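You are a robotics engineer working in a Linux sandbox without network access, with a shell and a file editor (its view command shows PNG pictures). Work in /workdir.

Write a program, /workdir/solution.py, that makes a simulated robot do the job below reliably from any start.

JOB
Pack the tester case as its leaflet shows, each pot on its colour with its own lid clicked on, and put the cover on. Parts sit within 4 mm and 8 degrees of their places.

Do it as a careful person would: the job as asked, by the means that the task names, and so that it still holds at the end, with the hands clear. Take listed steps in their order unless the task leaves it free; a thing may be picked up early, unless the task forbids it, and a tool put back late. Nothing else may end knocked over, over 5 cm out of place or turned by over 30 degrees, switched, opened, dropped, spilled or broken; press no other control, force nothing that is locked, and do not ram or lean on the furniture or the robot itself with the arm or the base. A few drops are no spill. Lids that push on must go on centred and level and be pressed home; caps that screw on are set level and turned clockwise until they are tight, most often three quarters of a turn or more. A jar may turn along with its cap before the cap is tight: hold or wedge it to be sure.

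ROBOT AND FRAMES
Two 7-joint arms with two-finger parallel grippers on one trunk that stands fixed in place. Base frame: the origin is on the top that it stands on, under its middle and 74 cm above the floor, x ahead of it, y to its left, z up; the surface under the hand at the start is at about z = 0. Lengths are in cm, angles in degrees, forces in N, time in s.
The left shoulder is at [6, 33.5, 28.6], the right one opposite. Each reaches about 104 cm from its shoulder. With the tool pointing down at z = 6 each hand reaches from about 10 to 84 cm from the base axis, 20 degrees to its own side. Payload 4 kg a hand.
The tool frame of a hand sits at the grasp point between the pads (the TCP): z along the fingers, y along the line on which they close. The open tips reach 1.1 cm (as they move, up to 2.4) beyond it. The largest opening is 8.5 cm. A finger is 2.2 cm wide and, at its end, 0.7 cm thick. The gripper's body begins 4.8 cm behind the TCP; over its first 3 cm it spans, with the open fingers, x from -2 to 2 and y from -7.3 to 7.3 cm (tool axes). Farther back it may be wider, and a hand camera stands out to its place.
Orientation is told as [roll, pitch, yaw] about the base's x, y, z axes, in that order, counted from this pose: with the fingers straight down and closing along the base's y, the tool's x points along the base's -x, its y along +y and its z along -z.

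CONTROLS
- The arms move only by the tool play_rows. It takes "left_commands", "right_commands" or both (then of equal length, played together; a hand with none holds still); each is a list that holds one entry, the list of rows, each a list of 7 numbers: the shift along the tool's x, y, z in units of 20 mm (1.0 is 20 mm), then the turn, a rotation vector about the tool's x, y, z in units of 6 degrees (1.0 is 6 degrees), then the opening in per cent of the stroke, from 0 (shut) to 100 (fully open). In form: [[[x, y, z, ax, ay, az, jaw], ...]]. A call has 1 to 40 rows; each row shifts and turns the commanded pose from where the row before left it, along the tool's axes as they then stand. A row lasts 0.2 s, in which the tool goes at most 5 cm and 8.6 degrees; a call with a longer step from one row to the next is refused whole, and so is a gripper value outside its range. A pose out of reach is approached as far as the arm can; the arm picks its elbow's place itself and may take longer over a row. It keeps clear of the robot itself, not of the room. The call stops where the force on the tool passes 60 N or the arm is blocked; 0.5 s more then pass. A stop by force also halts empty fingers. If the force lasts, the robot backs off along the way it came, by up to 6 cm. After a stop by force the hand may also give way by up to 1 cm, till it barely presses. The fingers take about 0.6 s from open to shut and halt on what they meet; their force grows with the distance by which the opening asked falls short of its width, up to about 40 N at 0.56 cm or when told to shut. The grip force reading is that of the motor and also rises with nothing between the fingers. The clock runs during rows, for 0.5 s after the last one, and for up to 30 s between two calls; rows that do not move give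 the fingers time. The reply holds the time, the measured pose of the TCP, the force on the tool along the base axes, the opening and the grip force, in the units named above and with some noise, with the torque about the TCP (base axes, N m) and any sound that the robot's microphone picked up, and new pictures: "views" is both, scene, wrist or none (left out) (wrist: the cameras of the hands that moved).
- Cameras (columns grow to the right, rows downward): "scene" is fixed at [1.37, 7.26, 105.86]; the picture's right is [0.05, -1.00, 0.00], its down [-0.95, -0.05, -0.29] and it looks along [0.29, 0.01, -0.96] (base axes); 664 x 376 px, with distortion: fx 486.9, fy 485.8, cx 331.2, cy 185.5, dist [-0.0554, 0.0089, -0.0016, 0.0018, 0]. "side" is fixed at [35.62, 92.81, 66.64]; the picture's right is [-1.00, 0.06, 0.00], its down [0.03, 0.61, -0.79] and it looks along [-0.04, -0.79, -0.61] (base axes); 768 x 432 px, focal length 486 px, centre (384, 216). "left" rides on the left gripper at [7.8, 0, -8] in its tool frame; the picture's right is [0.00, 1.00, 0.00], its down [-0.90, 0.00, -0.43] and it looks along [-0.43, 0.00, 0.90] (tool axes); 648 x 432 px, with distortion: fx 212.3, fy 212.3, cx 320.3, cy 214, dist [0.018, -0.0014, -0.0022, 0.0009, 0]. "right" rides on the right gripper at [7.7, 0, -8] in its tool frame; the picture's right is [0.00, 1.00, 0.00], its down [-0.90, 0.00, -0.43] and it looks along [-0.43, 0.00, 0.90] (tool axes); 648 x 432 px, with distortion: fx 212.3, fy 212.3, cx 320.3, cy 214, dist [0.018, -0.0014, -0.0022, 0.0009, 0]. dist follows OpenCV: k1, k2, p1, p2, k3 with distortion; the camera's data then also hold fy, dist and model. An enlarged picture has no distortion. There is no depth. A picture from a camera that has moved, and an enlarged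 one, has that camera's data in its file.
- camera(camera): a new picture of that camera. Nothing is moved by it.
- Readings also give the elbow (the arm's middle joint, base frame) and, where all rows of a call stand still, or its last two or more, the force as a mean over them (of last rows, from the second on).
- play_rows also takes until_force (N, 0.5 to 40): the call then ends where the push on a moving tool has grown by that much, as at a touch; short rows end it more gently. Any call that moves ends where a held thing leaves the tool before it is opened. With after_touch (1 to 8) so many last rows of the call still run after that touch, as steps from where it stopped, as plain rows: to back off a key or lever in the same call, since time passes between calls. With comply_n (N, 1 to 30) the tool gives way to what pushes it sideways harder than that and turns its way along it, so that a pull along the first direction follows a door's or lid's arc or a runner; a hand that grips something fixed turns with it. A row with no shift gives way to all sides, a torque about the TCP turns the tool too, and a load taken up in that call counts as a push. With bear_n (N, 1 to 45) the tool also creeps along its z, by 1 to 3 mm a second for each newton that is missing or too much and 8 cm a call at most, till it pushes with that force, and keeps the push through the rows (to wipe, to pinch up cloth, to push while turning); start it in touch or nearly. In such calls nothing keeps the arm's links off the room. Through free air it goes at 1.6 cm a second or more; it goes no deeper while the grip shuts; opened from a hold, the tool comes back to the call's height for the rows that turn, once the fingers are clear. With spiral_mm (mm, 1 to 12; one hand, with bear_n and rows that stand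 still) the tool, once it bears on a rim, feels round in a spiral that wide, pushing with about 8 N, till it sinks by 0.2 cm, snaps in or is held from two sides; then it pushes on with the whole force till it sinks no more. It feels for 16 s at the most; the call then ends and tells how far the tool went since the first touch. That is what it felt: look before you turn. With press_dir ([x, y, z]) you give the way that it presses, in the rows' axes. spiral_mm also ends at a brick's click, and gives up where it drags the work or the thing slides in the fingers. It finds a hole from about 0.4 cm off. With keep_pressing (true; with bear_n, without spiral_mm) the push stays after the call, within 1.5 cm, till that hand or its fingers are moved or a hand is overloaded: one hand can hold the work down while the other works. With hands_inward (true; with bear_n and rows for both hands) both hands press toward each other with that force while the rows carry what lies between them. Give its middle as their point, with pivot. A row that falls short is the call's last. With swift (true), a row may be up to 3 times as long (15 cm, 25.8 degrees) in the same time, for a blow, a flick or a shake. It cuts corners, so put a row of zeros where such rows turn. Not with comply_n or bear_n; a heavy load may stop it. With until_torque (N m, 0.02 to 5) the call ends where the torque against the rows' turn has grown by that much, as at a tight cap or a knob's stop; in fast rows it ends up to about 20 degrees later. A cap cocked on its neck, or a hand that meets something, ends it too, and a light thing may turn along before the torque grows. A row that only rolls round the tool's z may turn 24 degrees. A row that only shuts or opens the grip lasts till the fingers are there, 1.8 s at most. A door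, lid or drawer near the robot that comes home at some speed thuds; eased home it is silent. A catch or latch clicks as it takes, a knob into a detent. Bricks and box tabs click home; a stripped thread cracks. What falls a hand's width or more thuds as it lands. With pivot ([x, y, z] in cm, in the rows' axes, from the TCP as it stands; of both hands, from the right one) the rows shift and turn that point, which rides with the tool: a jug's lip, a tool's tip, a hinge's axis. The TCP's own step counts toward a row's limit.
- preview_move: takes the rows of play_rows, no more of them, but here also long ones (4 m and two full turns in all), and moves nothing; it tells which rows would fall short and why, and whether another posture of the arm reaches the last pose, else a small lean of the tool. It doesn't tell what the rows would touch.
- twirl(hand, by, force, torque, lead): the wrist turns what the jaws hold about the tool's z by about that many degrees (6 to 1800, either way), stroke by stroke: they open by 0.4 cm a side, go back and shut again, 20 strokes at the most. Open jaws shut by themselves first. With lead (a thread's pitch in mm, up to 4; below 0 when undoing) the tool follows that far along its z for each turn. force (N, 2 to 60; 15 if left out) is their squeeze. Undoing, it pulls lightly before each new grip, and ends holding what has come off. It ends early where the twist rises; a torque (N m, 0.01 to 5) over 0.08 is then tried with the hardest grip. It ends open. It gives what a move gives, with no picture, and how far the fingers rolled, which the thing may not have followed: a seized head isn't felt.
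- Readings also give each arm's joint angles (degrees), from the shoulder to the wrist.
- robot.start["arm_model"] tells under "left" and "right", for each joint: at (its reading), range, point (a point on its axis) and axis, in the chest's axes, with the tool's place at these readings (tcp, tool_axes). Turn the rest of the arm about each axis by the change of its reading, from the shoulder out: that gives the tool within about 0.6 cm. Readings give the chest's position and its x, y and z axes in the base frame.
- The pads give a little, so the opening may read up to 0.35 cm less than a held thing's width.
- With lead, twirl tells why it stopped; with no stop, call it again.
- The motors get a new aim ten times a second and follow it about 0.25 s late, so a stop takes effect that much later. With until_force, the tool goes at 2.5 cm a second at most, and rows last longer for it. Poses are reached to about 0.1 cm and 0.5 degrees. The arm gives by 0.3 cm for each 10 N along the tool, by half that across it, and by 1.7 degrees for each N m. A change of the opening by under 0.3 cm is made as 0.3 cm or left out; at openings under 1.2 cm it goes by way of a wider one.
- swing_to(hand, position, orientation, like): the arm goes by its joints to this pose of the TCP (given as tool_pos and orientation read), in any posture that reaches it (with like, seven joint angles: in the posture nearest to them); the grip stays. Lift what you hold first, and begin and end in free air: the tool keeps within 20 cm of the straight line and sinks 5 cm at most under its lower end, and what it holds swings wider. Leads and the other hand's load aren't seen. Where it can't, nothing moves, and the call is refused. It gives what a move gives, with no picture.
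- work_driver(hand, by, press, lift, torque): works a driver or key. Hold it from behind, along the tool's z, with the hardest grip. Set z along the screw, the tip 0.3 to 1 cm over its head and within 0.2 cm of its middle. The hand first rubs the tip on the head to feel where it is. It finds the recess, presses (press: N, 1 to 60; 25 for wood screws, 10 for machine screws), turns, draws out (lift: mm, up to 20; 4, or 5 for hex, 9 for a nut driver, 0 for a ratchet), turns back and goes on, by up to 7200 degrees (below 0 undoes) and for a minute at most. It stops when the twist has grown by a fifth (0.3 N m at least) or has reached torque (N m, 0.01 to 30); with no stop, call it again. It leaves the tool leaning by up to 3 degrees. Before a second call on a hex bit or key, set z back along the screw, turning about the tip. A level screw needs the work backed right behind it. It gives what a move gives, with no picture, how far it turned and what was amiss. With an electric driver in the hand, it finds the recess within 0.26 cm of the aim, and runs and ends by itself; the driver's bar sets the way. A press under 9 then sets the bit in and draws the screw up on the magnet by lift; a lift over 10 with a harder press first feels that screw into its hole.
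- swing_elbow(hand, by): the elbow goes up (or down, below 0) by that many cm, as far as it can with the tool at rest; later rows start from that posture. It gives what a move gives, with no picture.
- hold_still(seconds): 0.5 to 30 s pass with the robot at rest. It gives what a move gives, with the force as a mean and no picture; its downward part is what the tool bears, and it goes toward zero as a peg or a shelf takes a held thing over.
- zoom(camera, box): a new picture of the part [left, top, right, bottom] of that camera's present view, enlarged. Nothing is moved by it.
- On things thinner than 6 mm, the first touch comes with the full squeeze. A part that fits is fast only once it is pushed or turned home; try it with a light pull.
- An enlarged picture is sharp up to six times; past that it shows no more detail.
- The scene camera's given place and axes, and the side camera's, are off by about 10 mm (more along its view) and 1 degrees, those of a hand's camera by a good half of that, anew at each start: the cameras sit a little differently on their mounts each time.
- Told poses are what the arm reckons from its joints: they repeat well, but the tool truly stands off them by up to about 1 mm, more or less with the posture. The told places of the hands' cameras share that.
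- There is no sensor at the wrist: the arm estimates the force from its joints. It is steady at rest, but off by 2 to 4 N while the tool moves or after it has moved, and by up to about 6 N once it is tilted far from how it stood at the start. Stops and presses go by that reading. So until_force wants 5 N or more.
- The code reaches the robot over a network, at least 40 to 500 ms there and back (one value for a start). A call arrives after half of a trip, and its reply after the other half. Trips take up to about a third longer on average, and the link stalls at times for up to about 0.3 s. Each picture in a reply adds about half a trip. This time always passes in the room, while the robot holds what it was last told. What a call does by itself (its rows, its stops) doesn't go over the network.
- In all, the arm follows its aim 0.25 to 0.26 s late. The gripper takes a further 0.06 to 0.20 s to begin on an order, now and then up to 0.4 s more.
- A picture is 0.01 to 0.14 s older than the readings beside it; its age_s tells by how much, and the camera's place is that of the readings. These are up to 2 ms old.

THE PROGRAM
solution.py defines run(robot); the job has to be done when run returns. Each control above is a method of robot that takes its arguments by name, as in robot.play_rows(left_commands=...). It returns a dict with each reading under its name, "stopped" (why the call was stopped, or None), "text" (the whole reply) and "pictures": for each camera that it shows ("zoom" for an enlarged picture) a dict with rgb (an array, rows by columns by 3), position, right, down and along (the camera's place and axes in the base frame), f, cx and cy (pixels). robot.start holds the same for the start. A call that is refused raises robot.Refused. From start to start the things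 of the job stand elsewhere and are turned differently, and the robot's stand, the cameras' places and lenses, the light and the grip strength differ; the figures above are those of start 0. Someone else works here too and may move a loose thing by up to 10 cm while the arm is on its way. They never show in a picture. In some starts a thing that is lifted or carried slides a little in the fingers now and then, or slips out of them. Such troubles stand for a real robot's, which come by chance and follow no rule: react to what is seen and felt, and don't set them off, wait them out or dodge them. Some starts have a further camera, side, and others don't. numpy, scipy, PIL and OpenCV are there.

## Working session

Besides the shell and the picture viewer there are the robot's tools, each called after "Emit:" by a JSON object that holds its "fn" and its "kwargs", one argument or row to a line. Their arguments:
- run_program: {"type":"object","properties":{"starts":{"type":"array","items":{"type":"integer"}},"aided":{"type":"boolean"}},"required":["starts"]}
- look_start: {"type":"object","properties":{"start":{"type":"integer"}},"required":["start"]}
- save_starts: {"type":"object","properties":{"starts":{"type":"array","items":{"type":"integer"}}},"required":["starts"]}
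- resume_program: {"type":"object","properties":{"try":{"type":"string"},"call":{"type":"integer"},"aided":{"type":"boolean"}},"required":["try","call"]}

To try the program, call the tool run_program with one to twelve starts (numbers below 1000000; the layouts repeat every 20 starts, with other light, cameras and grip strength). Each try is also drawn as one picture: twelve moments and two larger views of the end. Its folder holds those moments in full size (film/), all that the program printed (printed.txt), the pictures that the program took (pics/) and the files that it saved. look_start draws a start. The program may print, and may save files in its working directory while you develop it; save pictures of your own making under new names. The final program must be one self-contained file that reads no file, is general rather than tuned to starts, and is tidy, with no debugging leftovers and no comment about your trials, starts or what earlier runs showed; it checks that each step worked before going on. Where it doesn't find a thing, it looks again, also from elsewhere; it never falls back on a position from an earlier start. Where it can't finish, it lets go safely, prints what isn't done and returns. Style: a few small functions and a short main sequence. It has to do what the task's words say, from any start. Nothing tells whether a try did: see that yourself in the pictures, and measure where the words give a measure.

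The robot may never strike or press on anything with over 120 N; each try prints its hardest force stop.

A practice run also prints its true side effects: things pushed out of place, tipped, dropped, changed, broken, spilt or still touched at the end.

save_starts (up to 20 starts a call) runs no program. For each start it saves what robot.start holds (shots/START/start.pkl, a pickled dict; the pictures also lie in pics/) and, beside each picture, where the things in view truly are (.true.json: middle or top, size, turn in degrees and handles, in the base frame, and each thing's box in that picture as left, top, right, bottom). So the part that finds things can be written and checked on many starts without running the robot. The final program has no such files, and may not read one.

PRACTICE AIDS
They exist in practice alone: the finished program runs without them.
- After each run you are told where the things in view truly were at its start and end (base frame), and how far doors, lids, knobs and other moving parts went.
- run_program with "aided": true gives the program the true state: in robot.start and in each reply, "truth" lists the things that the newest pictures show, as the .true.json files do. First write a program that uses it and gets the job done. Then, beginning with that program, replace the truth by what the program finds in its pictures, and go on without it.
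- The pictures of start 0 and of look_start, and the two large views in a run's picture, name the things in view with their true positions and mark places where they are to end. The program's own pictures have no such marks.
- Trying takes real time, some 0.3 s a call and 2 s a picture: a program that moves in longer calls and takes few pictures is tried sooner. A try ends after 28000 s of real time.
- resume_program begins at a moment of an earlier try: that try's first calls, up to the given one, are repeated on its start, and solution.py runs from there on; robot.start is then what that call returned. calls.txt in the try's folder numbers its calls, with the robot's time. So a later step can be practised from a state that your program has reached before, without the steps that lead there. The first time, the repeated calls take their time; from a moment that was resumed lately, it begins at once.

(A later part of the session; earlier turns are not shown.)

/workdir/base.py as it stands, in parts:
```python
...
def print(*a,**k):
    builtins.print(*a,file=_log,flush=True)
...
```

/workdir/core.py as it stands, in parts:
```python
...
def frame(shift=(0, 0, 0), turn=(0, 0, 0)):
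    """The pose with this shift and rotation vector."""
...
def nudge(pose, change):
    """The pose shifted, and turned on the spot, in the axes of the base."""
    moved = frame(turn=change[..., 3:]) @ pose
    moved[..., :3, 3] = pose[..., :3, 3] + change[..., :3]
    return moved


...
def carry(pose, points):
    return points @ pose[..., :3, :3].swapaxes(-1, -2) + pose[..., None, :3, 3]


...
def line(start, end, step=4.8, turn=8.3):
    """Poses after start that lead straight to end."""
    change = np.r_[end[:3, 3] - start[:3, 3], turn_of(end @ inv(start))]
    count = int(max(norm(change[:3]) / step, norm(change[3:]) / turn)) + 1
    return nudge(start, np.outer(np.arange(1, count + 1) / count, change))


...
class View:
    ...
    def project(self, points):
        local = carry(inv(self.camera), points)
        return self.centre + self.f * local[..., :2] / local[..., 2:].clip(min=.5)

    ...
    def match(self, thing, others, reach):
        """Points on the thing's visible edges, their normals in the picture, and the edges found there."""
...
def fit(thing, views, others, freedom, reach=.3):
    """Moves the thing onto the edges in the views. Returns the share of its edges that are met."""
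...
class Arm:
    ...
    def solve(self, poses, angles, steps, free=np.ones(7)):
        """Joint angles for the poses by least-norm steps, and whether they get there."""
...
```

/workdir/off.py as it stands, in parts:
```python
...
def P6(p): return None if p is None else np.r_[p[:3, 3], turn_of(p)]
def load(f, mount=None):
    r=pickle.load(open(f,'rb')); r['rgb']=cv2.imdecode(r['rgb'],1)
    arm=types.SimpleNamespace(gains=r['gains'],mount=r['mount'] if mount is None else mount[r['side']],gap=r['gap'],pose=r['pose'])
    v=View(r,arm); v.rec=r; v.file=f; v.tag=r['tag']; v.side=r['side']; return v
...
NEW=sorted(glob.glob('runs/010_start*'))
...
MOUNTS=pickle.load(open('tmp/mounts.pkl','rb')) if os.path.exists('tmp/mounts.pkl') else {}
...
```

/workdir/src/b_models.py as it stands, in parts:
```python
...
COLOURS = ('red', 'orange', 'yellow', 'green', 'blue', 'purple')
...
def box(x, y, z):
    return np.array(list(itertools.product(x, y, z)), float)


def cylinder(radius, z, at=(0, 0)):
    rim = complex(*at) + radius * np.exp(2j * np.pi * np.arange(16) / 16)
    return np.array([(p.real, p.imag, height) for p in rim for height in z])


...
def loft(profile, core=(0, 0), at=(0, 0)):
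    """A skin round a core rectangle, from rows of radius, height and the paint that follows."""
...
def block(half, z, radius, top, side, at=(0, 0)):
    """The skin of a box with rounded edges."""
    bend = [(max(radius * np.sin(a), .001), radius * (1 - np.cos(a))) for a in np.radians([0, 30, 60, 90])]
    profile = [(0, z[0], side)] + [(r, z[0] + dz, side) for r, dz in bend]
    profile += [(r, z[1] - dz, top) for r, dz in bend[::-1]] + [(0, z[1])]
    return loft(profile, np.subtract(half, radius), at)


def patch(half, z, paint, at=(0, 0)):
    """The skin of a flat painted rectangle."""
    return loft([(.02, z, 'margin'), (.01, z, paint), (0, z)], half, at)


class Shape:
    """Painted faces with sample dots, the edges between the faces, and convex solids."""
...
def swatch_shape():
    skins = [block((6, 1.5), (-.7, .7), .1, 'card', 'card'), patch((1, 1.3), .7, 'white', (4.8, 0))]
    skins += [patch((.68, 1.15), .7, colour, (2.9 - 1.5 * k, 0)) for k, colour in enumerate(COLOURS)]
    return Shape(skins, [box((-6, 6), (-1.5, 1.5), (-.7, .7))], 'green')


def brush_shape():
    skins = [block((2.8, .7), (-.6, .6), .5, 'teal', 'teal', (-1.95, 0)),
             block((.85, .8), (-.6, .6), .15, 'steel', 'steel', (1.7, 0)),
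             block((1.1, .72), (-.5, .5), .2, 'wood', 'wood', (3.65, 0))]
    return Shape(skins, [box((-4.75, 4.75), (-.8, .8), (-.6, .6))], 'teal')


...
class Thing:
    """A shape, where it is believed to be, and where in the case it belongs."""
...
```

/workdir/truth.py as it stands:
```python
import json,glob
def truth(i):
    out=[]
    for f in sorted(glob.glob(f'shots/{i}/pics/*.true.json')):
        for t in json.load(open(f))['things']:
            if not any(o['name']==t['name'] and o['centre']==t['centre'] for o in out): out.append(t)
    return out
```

View /workdir/tmp/a.png

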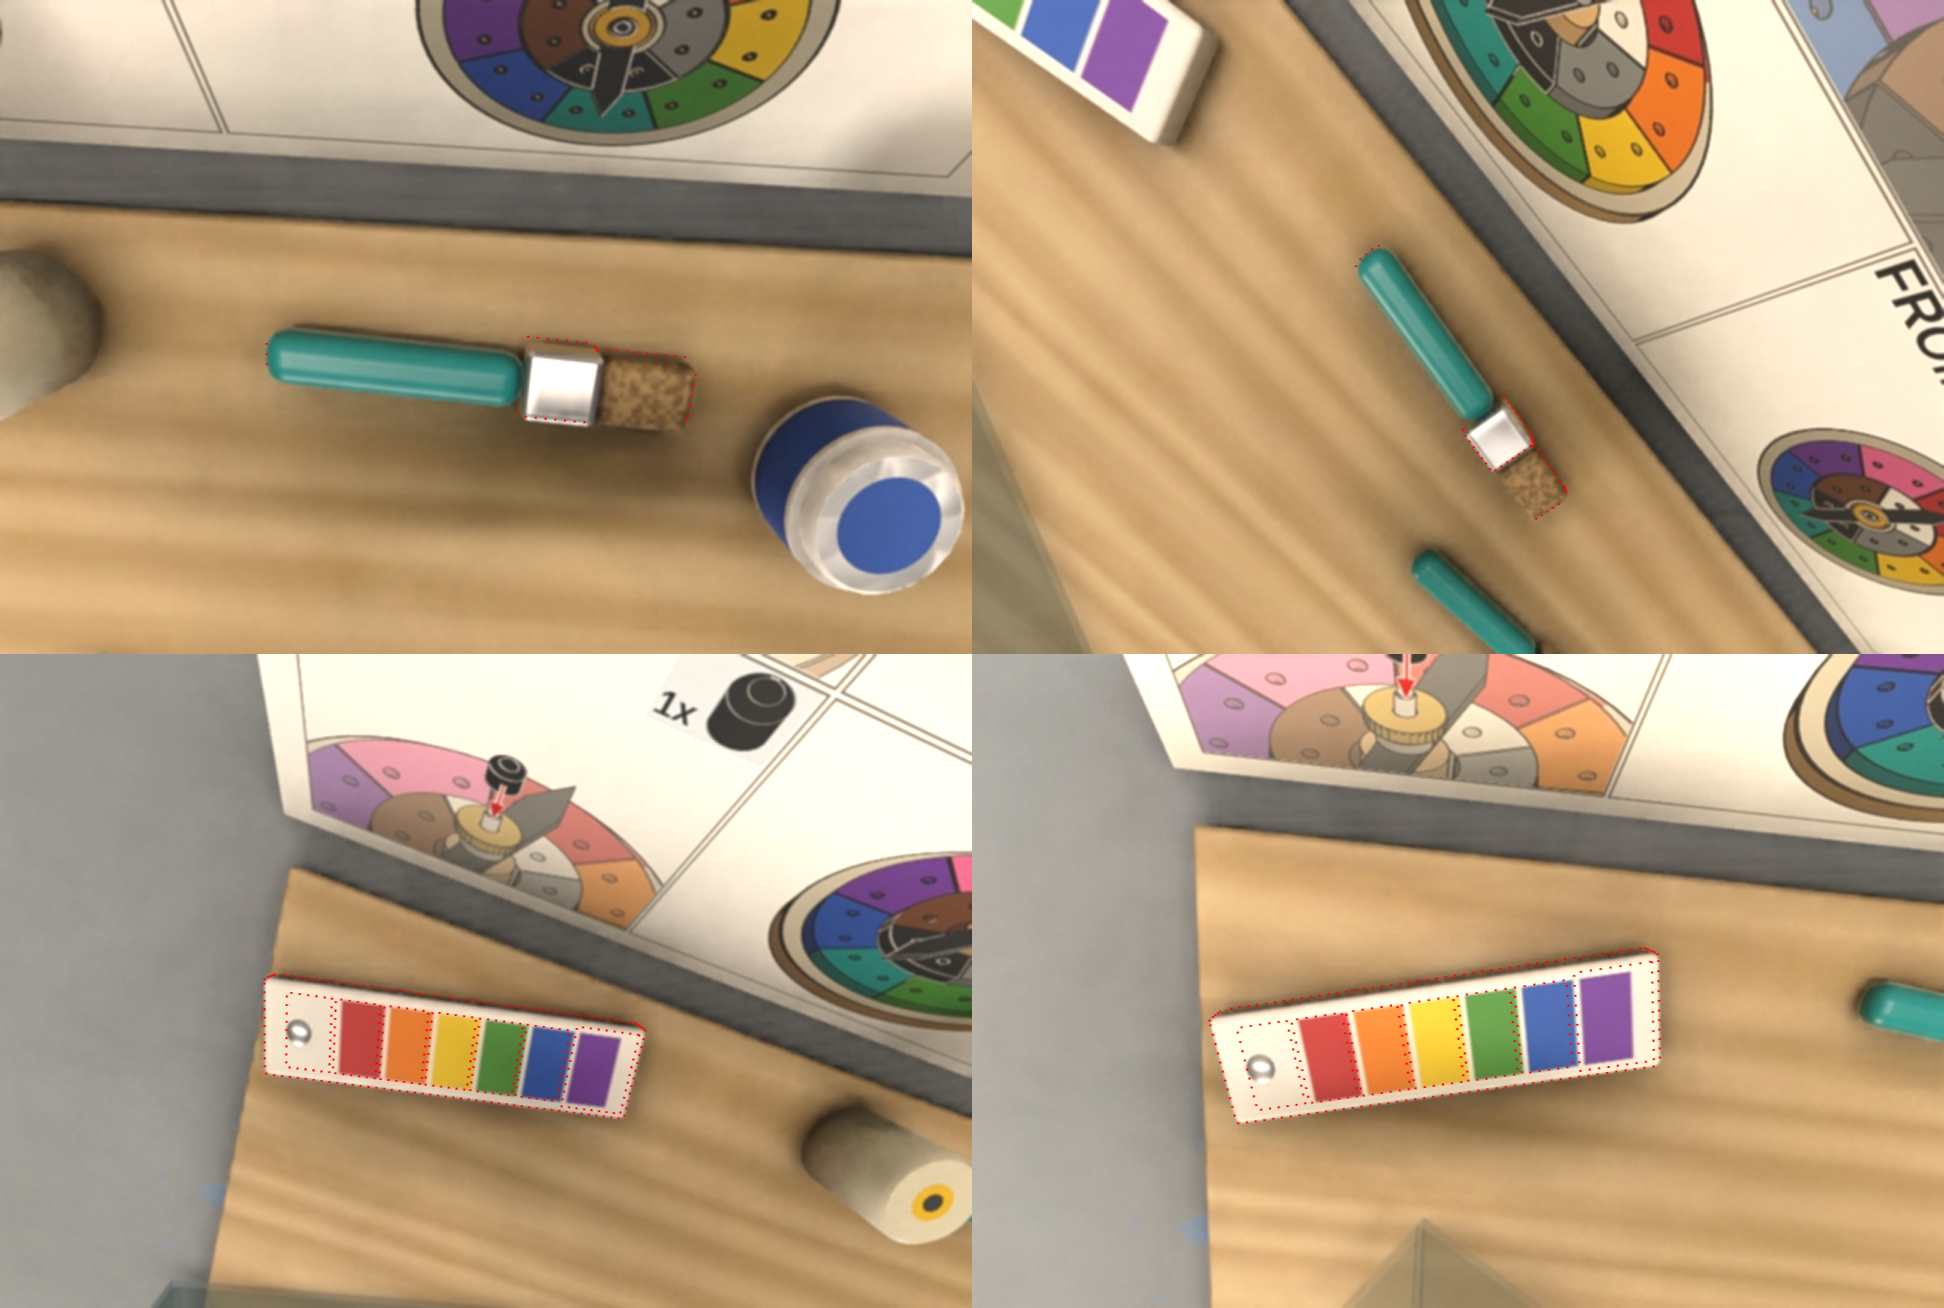

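View /workdir/tmp/b.png

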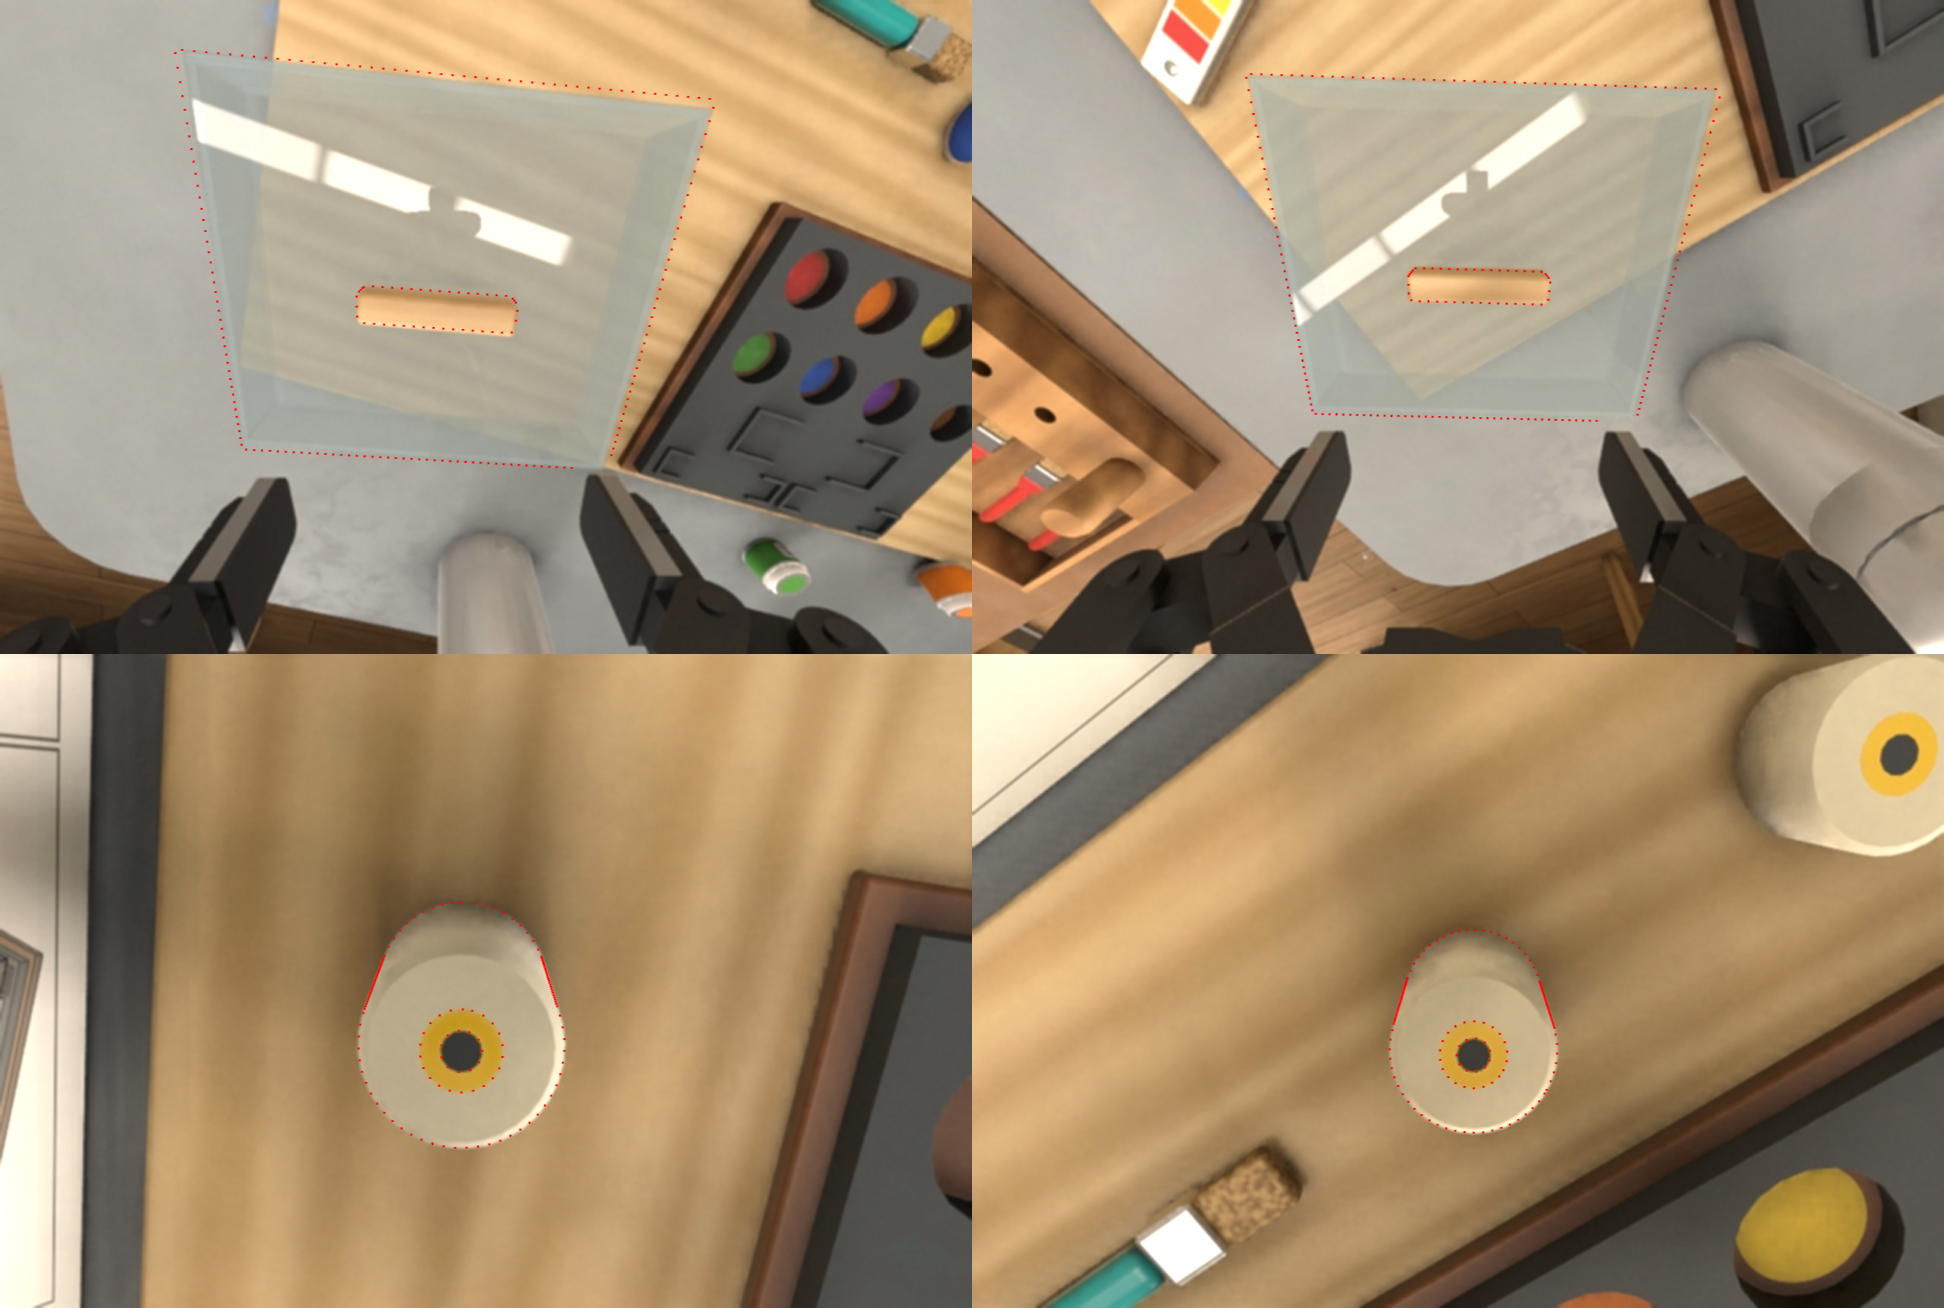

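```bash
cd /workdir && cat >> off.py <<'E'
from truth import truth
def closeups(word):
    for d in NEW:
        T=truth(int(d.split('start')[1]))
        for f in sorted(glob.glob(d+'/view*.pkl')):
            tag=pickle.load(open(f,'rb'))['tag']
            if tag[0]=='close' and word in tag[1]:
                t=[t for t in T if t['centre']==tag[2]]
                if t: yield load(f,MOUNTS[d]),t[0]
def tpose(t): return frame(t['centre'],[0,0,t['yaw']])
def dims(make,x0,word,free=np.diag([.3,.3,.1,.1,.1,1]),step=.05,rounds=3,sel=lambda t:t['tilt']<1):
    """fits the shape's dimensions by coordinate search on the robust edge cost"""
    from scipy.spatial import cKDTree
    D=[(v,tpose(t)) for v,t in closeups(word) if sel(t)]; x=np.array(x0,float)
    for r in range(rounds):
        shape=make(*x); H=np.eye(len(x))*1e-3; g=np.zeros(len(x)); S=[];M=[];Q=[]
        alts=[make(*(x+step*e)) for e in np.eye(len(x))]
        for v,p in D:
            th=Thing('',shape,p); S.append(fit(th,[v],[th],free,.3)); Q.append(P6(inv(p)@th.pose)); l,n,f=v.match(th,[th],.12); n=n/norm(n,axis=1,keepdims=True)
            k=cKDTree(shape.edges).query(l)[1]; px=v.project(carry(th.pose,l)); res=((px-f)*n).sum(-1); J=[]
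            for a in alts:
                d=(a.quadmid-shape.quadmid)[shape.edge_ids[k]]
                J.append(((v.project(carry(th.pose,l+d))-px)*n).sum(-1)/step)
            P=np.array([((v.project(carry(nudge(th.pose,.01*e),l))-px)*n).sum(-1)/.01 for e in free]); J=np.array(J); w=1/(1+(res/1.)**2)**2
            A=P*w@P.T+np.eye(len(free))*3; Bm=J*w@P.T
            H+=J*w@J.T-Bm@np.linalg.solve(A,Bm.T); g+=J*w@res; M.append(np.median(abs(res)))
        x-=np.linalg.solve(H+np.eye(len(x))*5,g); print(word,x.round(3).tolist(),'support',np.mean(S).round(2),np.min(S).round(2),'px',np.mean(M).round(2),np.mean(Q,0),np.std(Q,0))
    return x
_se=Shape.sample_edges
def _se2(self,quads,paints,sides):
    _se(self,quads,paints,sides)
    starts=quads[sides[:,0],0]; runs=quads[sides[:,0],sides[:,2]]-starts; ends=np.cumsum(norm(runs,axis=1))
    self.edge_ids=np.searchsorted(ends,np.arange(0,ends[-1],.1+self.radius/40),'right'); self.quadmid=starts+runs/2
Shape.sample_edges=_se2
E
python - <<'E'
from off import *
def avg(V,xs,ys,h):
    P=np.stack(np.broadcast_arrays(xs[None],ys[:,None],h),-1)
    return np.mean([cv2.remap(v.rgb,np.float32(v.project(carry(p,P))),None,cv2.INTER_LINEAR) for v,p in V],0)
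plain=Shape([block((6, 1.5), (-.7, .7), .1, 'card', 'card')],[box((-6, 6), (-1.5, 1.5), (-.7, .7))])
V=[]
for v,t in closeups('swatch'):
    th=Thing('',plain,tpose(t)); fit(th,[v],[th],np.diag([.3,.3,.01,.1,.1,1]),.3); V.append((v,th.pose))
A=avg(V,np.arange(-7,7,.01),np.arange(-2,2,.01),.7)
V=[]
for v,t in closeups('brush'):
    th=Thing('',brush_shape(),tpose(t)); fit(th,[v],[th],np.diag([.3,.3,.01,.1,.1,1]),.3); V.append((v,th.pose))
Bq=avg(V,np.arange(-7,7,.01),np.arange(-1.5,1.5,.01),.45)
im=np.uint8(np.clip(np.vstack([A,Bq])[...,::-1]*230,0,255)).copy()
for x in range(-6,7): cv2.line(im,(700+100*x,385),(700+100*x,415),(0,0,0)); cv2.putText(im,str(x),(703+100*x,410),0,.5,(0,0,0))
cv2.imwrite('tmp/a.png',im)
s=swatch_shape(); print(list(zip(s.dots.round(1).tolist(),s.dot_paints))[::25])
E
```

```text
[([5.5, 0.9, 0.7], np.str_('white')), ([4.9, -0.0, 0.7], np.str_('white')), ([1.5, 0.6, 0.7], np.str_('orange')), ([-0.1, 0.2, 0.7], np.str_('yellow')), ([-2.2, 0.4, 0.7], np.str_('green')), ([-3.7, 0.8, 0.7], np.str_('blue')), ([-4.6, -0.0, 0.7], np.str_('purple'))]
```

View /workdir/tmp/a.png

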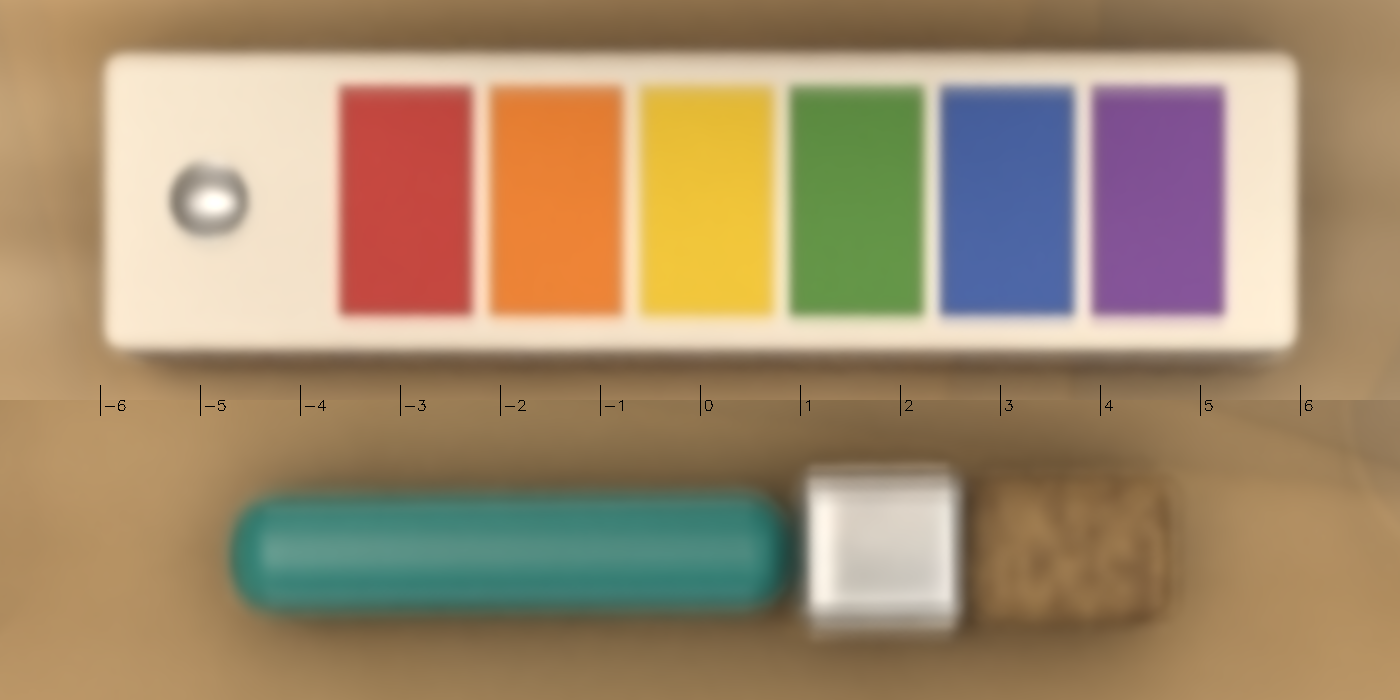

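```bash
cd /workdir && sed -i "s/def tpose(t): return frame(t\['centre'\],\[0,0,t\['yaw'\]\])/def tpose(t): return frame(t['centre'],[0,0,t['yaw']+180*('swatch' in t['name'])])/" off.py && python - <<'E'
from off import *
def brush(x0,x1,w,h,r,f0,f1,fw,fh,bw,bh,b1):
    parts=[(((x1-x0)/2,w),h,r,'teal',(x0+x1)/2),(((f1-f0)/2,fw),fh,.12,'steel',(f0+f1)/2),(((b1-f1)/2,bw),bh,.25,'wood',(b1+f1)/2)]
    return Shape([block(a,(-h,h),r,p,p,(x,0)) for a,h,r,p,x in parts],[block(a,(-h,h),r,p,p,(x,0))[0][:,::5].reshape(-1,3) if 0 else box((x-a[0],x+a[0]),(-a[1],a[1]),(-h,h)) for a,h,r,p,x in parts],'teal')
dims(brush,[-4.75,.95,.6,.55,.4,1,2.65,.8,.6,.72,.5,4.75],'brush',step=.02)
def swatch(L,W,r,p0,pitch,pl,pw,pz):
    skins = [block((L, W), (-.7, .7), r, 'card', 'card')]+[patch((pl, pw), pz, colour, (p0 - pitch * k, 0)) for k, colour in enumerate(COLOURS)]
    return Shape(skins, [box((-6, 6), (-1.5, 1.5), (-.7, .7))], 'green')
dims(swatch,[6,1.5,.15,2.93,1.5,.66,1.15,.7],'swatch',step=.02)
def cover(top,L,W,hl,hw,ht,r):
    skins = [block((L, W), (-4.1, top), .01, 'glass', 'glass'), block((hl, hw), (top, ht), r, 'wood', 'wood')]
    return Shape(skins, [box((-11.75, 11.75), (-9.95, 9.95), (-4.1, 2.1)), box((-4, 4), (-.8, .8), (2.1, 4.1))], 'wood', clear=True)
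dims(cover,[1.8,11.75,9.95,4,.8,4.1,.3],'cover',np.diag([.3,.3,.001,.001,.001,1]))
dims(lambda top,hl,hw,ht,r:cover(top,11.75,9.95,hl,hw,ht,r),[1.8,4,.8,4.1,.3],'cover',np.diag([.3,.3,.001,.001,.001,1]))
def lid(r,c,h): return Shape([loft([(0,-h,'red'),(r-c,-h,'red'),(r,-h+c,'red'),(r,h-c,'red'),(r-c,h,'red'),(0,h)])],[cylinder(1.9,(-.6,.6))])
dims(lid,[1.9,.1,.6],'lid',np.diag([.3,.3,.01,.01,.01,1]),step=.02,rounds=2)
def pot(l0,l1,r,rn,disc):
    profile = [(0, -2, 'white'), (1.65, -2, 'white'), (r, -1.85, 'white'), (r, l0, 'x'), (r, l1, 'white'),
               (r, 1.2, 'white'), (1.6, 1.25, 'white'), (rn, 2, 'white'), (disc, 2, 'x'), (0, 2)]
    return Shape([loft(profile)], [cylinder(1.8, (-2, 1.2)), cylinder(1.55, (1.2, 2))])
dims(pot,[-1.7,1,1.8,1.47,1.04],'tester',np.diag([.3,.3,.01,.01,.01,1]),step=.02,rounds=2)
def roller(r,c,ring): return Shape([loft([(0,-2.5,'cream'),(r-c,-2.5,'cream'),(r,-2.5+c,'cream'),(r,2.5-c,'cream'),(r-c,2.5,'cream'),(ring,2.5,'yellow'),(.3,2.5,'hole'),(0,2.5)])],[cylinder(1.5,(-2.5,2.5))])
dims(roller,[1.5,.17,.6],'roller',np.diag([.3,.3,.01,.01,.01,1]),step=.02,rounds=2)
E
```

```text
brush [-4.674, 1.021, 0.573, 0.558, 0.411, 1.072, 2.731, 0.801, 0.541, 0.733, 0.46, 4.831] support 0.72 0.57 px 0.74 [ 0.02 -0.03 -0.07 -0.   -0.    0.04] [0.08 0.1  0.02 0.   0.   0.37]
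brush [-4.888, 0.786, 0.566, 0.567, 0.422, 0.848, 2.517, 0.793, 0.543, 0.744, 0.452, 4.621] support 0.85 0.74 px 0.35 [-0.05 -0.03 -0.02 -0.   -0.   -0.12] [0.09 0.1  0.02 0.   0.   0.31]
brush [-4.776, 0.89, 0.561, 0.594, 0.433, 0.954, 2.631, 0.79, 0.522, 0.75, 0.449, 4.739] support 0.85 0.77 px 0.28 [ 0.09 -0.02  0.01 -0.   -0.   -0.12] [0.04 0.1  0.02 0.   0.   0.32]
swatch [5.996, 1.497, 0.143, 2.937, 1.502, 0.658, 1.14, 0.714] support 0.91 0.81 px 0.21 [ 0.01  0.02 -0.    0.    0.01 -0.15] [0.09 0.08 0.02 0.02 0.01 0.18]
swatch [5.996, 1.496, 0.138, 2.939, 1.502, 0.658, 1.138, 0.718] support 0.91 0.81 px 0.17 [ 0.01  0.02  0.    0.    0.01 -0.15] [0.09 0.08 0.02 0.02 0.01 0.18]
swatch [5.988, 1.491, 0.107, 2.938, 1.501, 0.658, 1.137, 0.735] support 0.91 0.8 px 0.17 [ 0.01  0.02  0.    0.    0.01 -0.15] [0.09 0.08 0.02 0.02 0.01 0.17]
cover [1.546, 11.883, 10.06, 4.034, 0.797, 3.962, 0.298] support 0.82 0.73 px 0.3 [ 0.02  0.03 -0.   -0.    0.    0.06] [0.04 0.06 0.   0.   0.   0.37]
cover [2.511, 11.357, 9.613, 3.85, 0.75, 4.897, 0.293] support 0.81 0.55 px 0.32 [-0.    0.03 -0.    0.    0.    0.07] [0.05 0.08 0.   0.   0.   0.3 ]
cover [1.798, 11.738, 9.933, 3.973, 0.769, 4.278, 0.281] support 0.84 0.75 px 0.31 [ 0.05 -0.02 -0.   -0.    0.    0.16] [0.09 0.11 0.   0.   0.   0.31]
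cover [1.789, 3.989, 0.788, 4.172, 0.291] support 0.82 0.73 px 0.3 [ 0.02  0.03 -0.   -0.    0.    0.06] [0.04 0.06 0.   0.   0.   0.37]
cover [1.778, 3.98, 0.777, 4.211, 0.27] support 0.82 0.71 px 0.31 [ 0.01  0.02 -0.   -0.    0.    0.12] [0.04 0.07 0.   0.   0.   0.33]
cover [1.767, 3.976, 0.771, 4.237, 0.271] support 0.82 0.7 px 0.3 [ 0.02  0.02 -0.   -0.    0.    0.12] [0.04 0.06 0.   0.   0.   0.32]
lid [1.906, 0.123, 0.628] support 0.9 0.69 px 0.65 [0.   0.   0.   0.   0.   0.02] [0.09 0.1  0.   0.   0.   0.06]
lid [1.908, 0.136, 0.666] support 0.9 0.7 px 0.44 [0.   0.   0.   0.   0.   0.02] [0.09 0.1  0.   0.   0.   0.06]
tester [-1.601, 0.957, 1.809, 1.472, 1.05] support 0.92 0.57 px 0.79 [ 0.03  0.    0.    0.    0.   -0.01] [0.09 0.07 0.   0.   0.   0.09]
tester [-1.571, 0.944, 1.813, 1.474, 1.053] support 0.93 0.61 px 0.47 [ 0.03 -0.    0.    0.    0.   -0.01] [0.1  0.08 0.   0.   0.   0.08]
roller [1.507, 0.206, 0.596] support 0.96 0.94 px 0.27 [-0.   -0.04  0.   -0.   -0.   -0.01] [0.12 0.07 0.   0.   0.   0.1 ]
roller [1.509, 0.214, 0.595] support 0.96 0.94 px 0.22 [-0.   -0.04  0.   -0.   -0.   -0.02] [0.12 0.07 0.   0.   0.   0.06]
```

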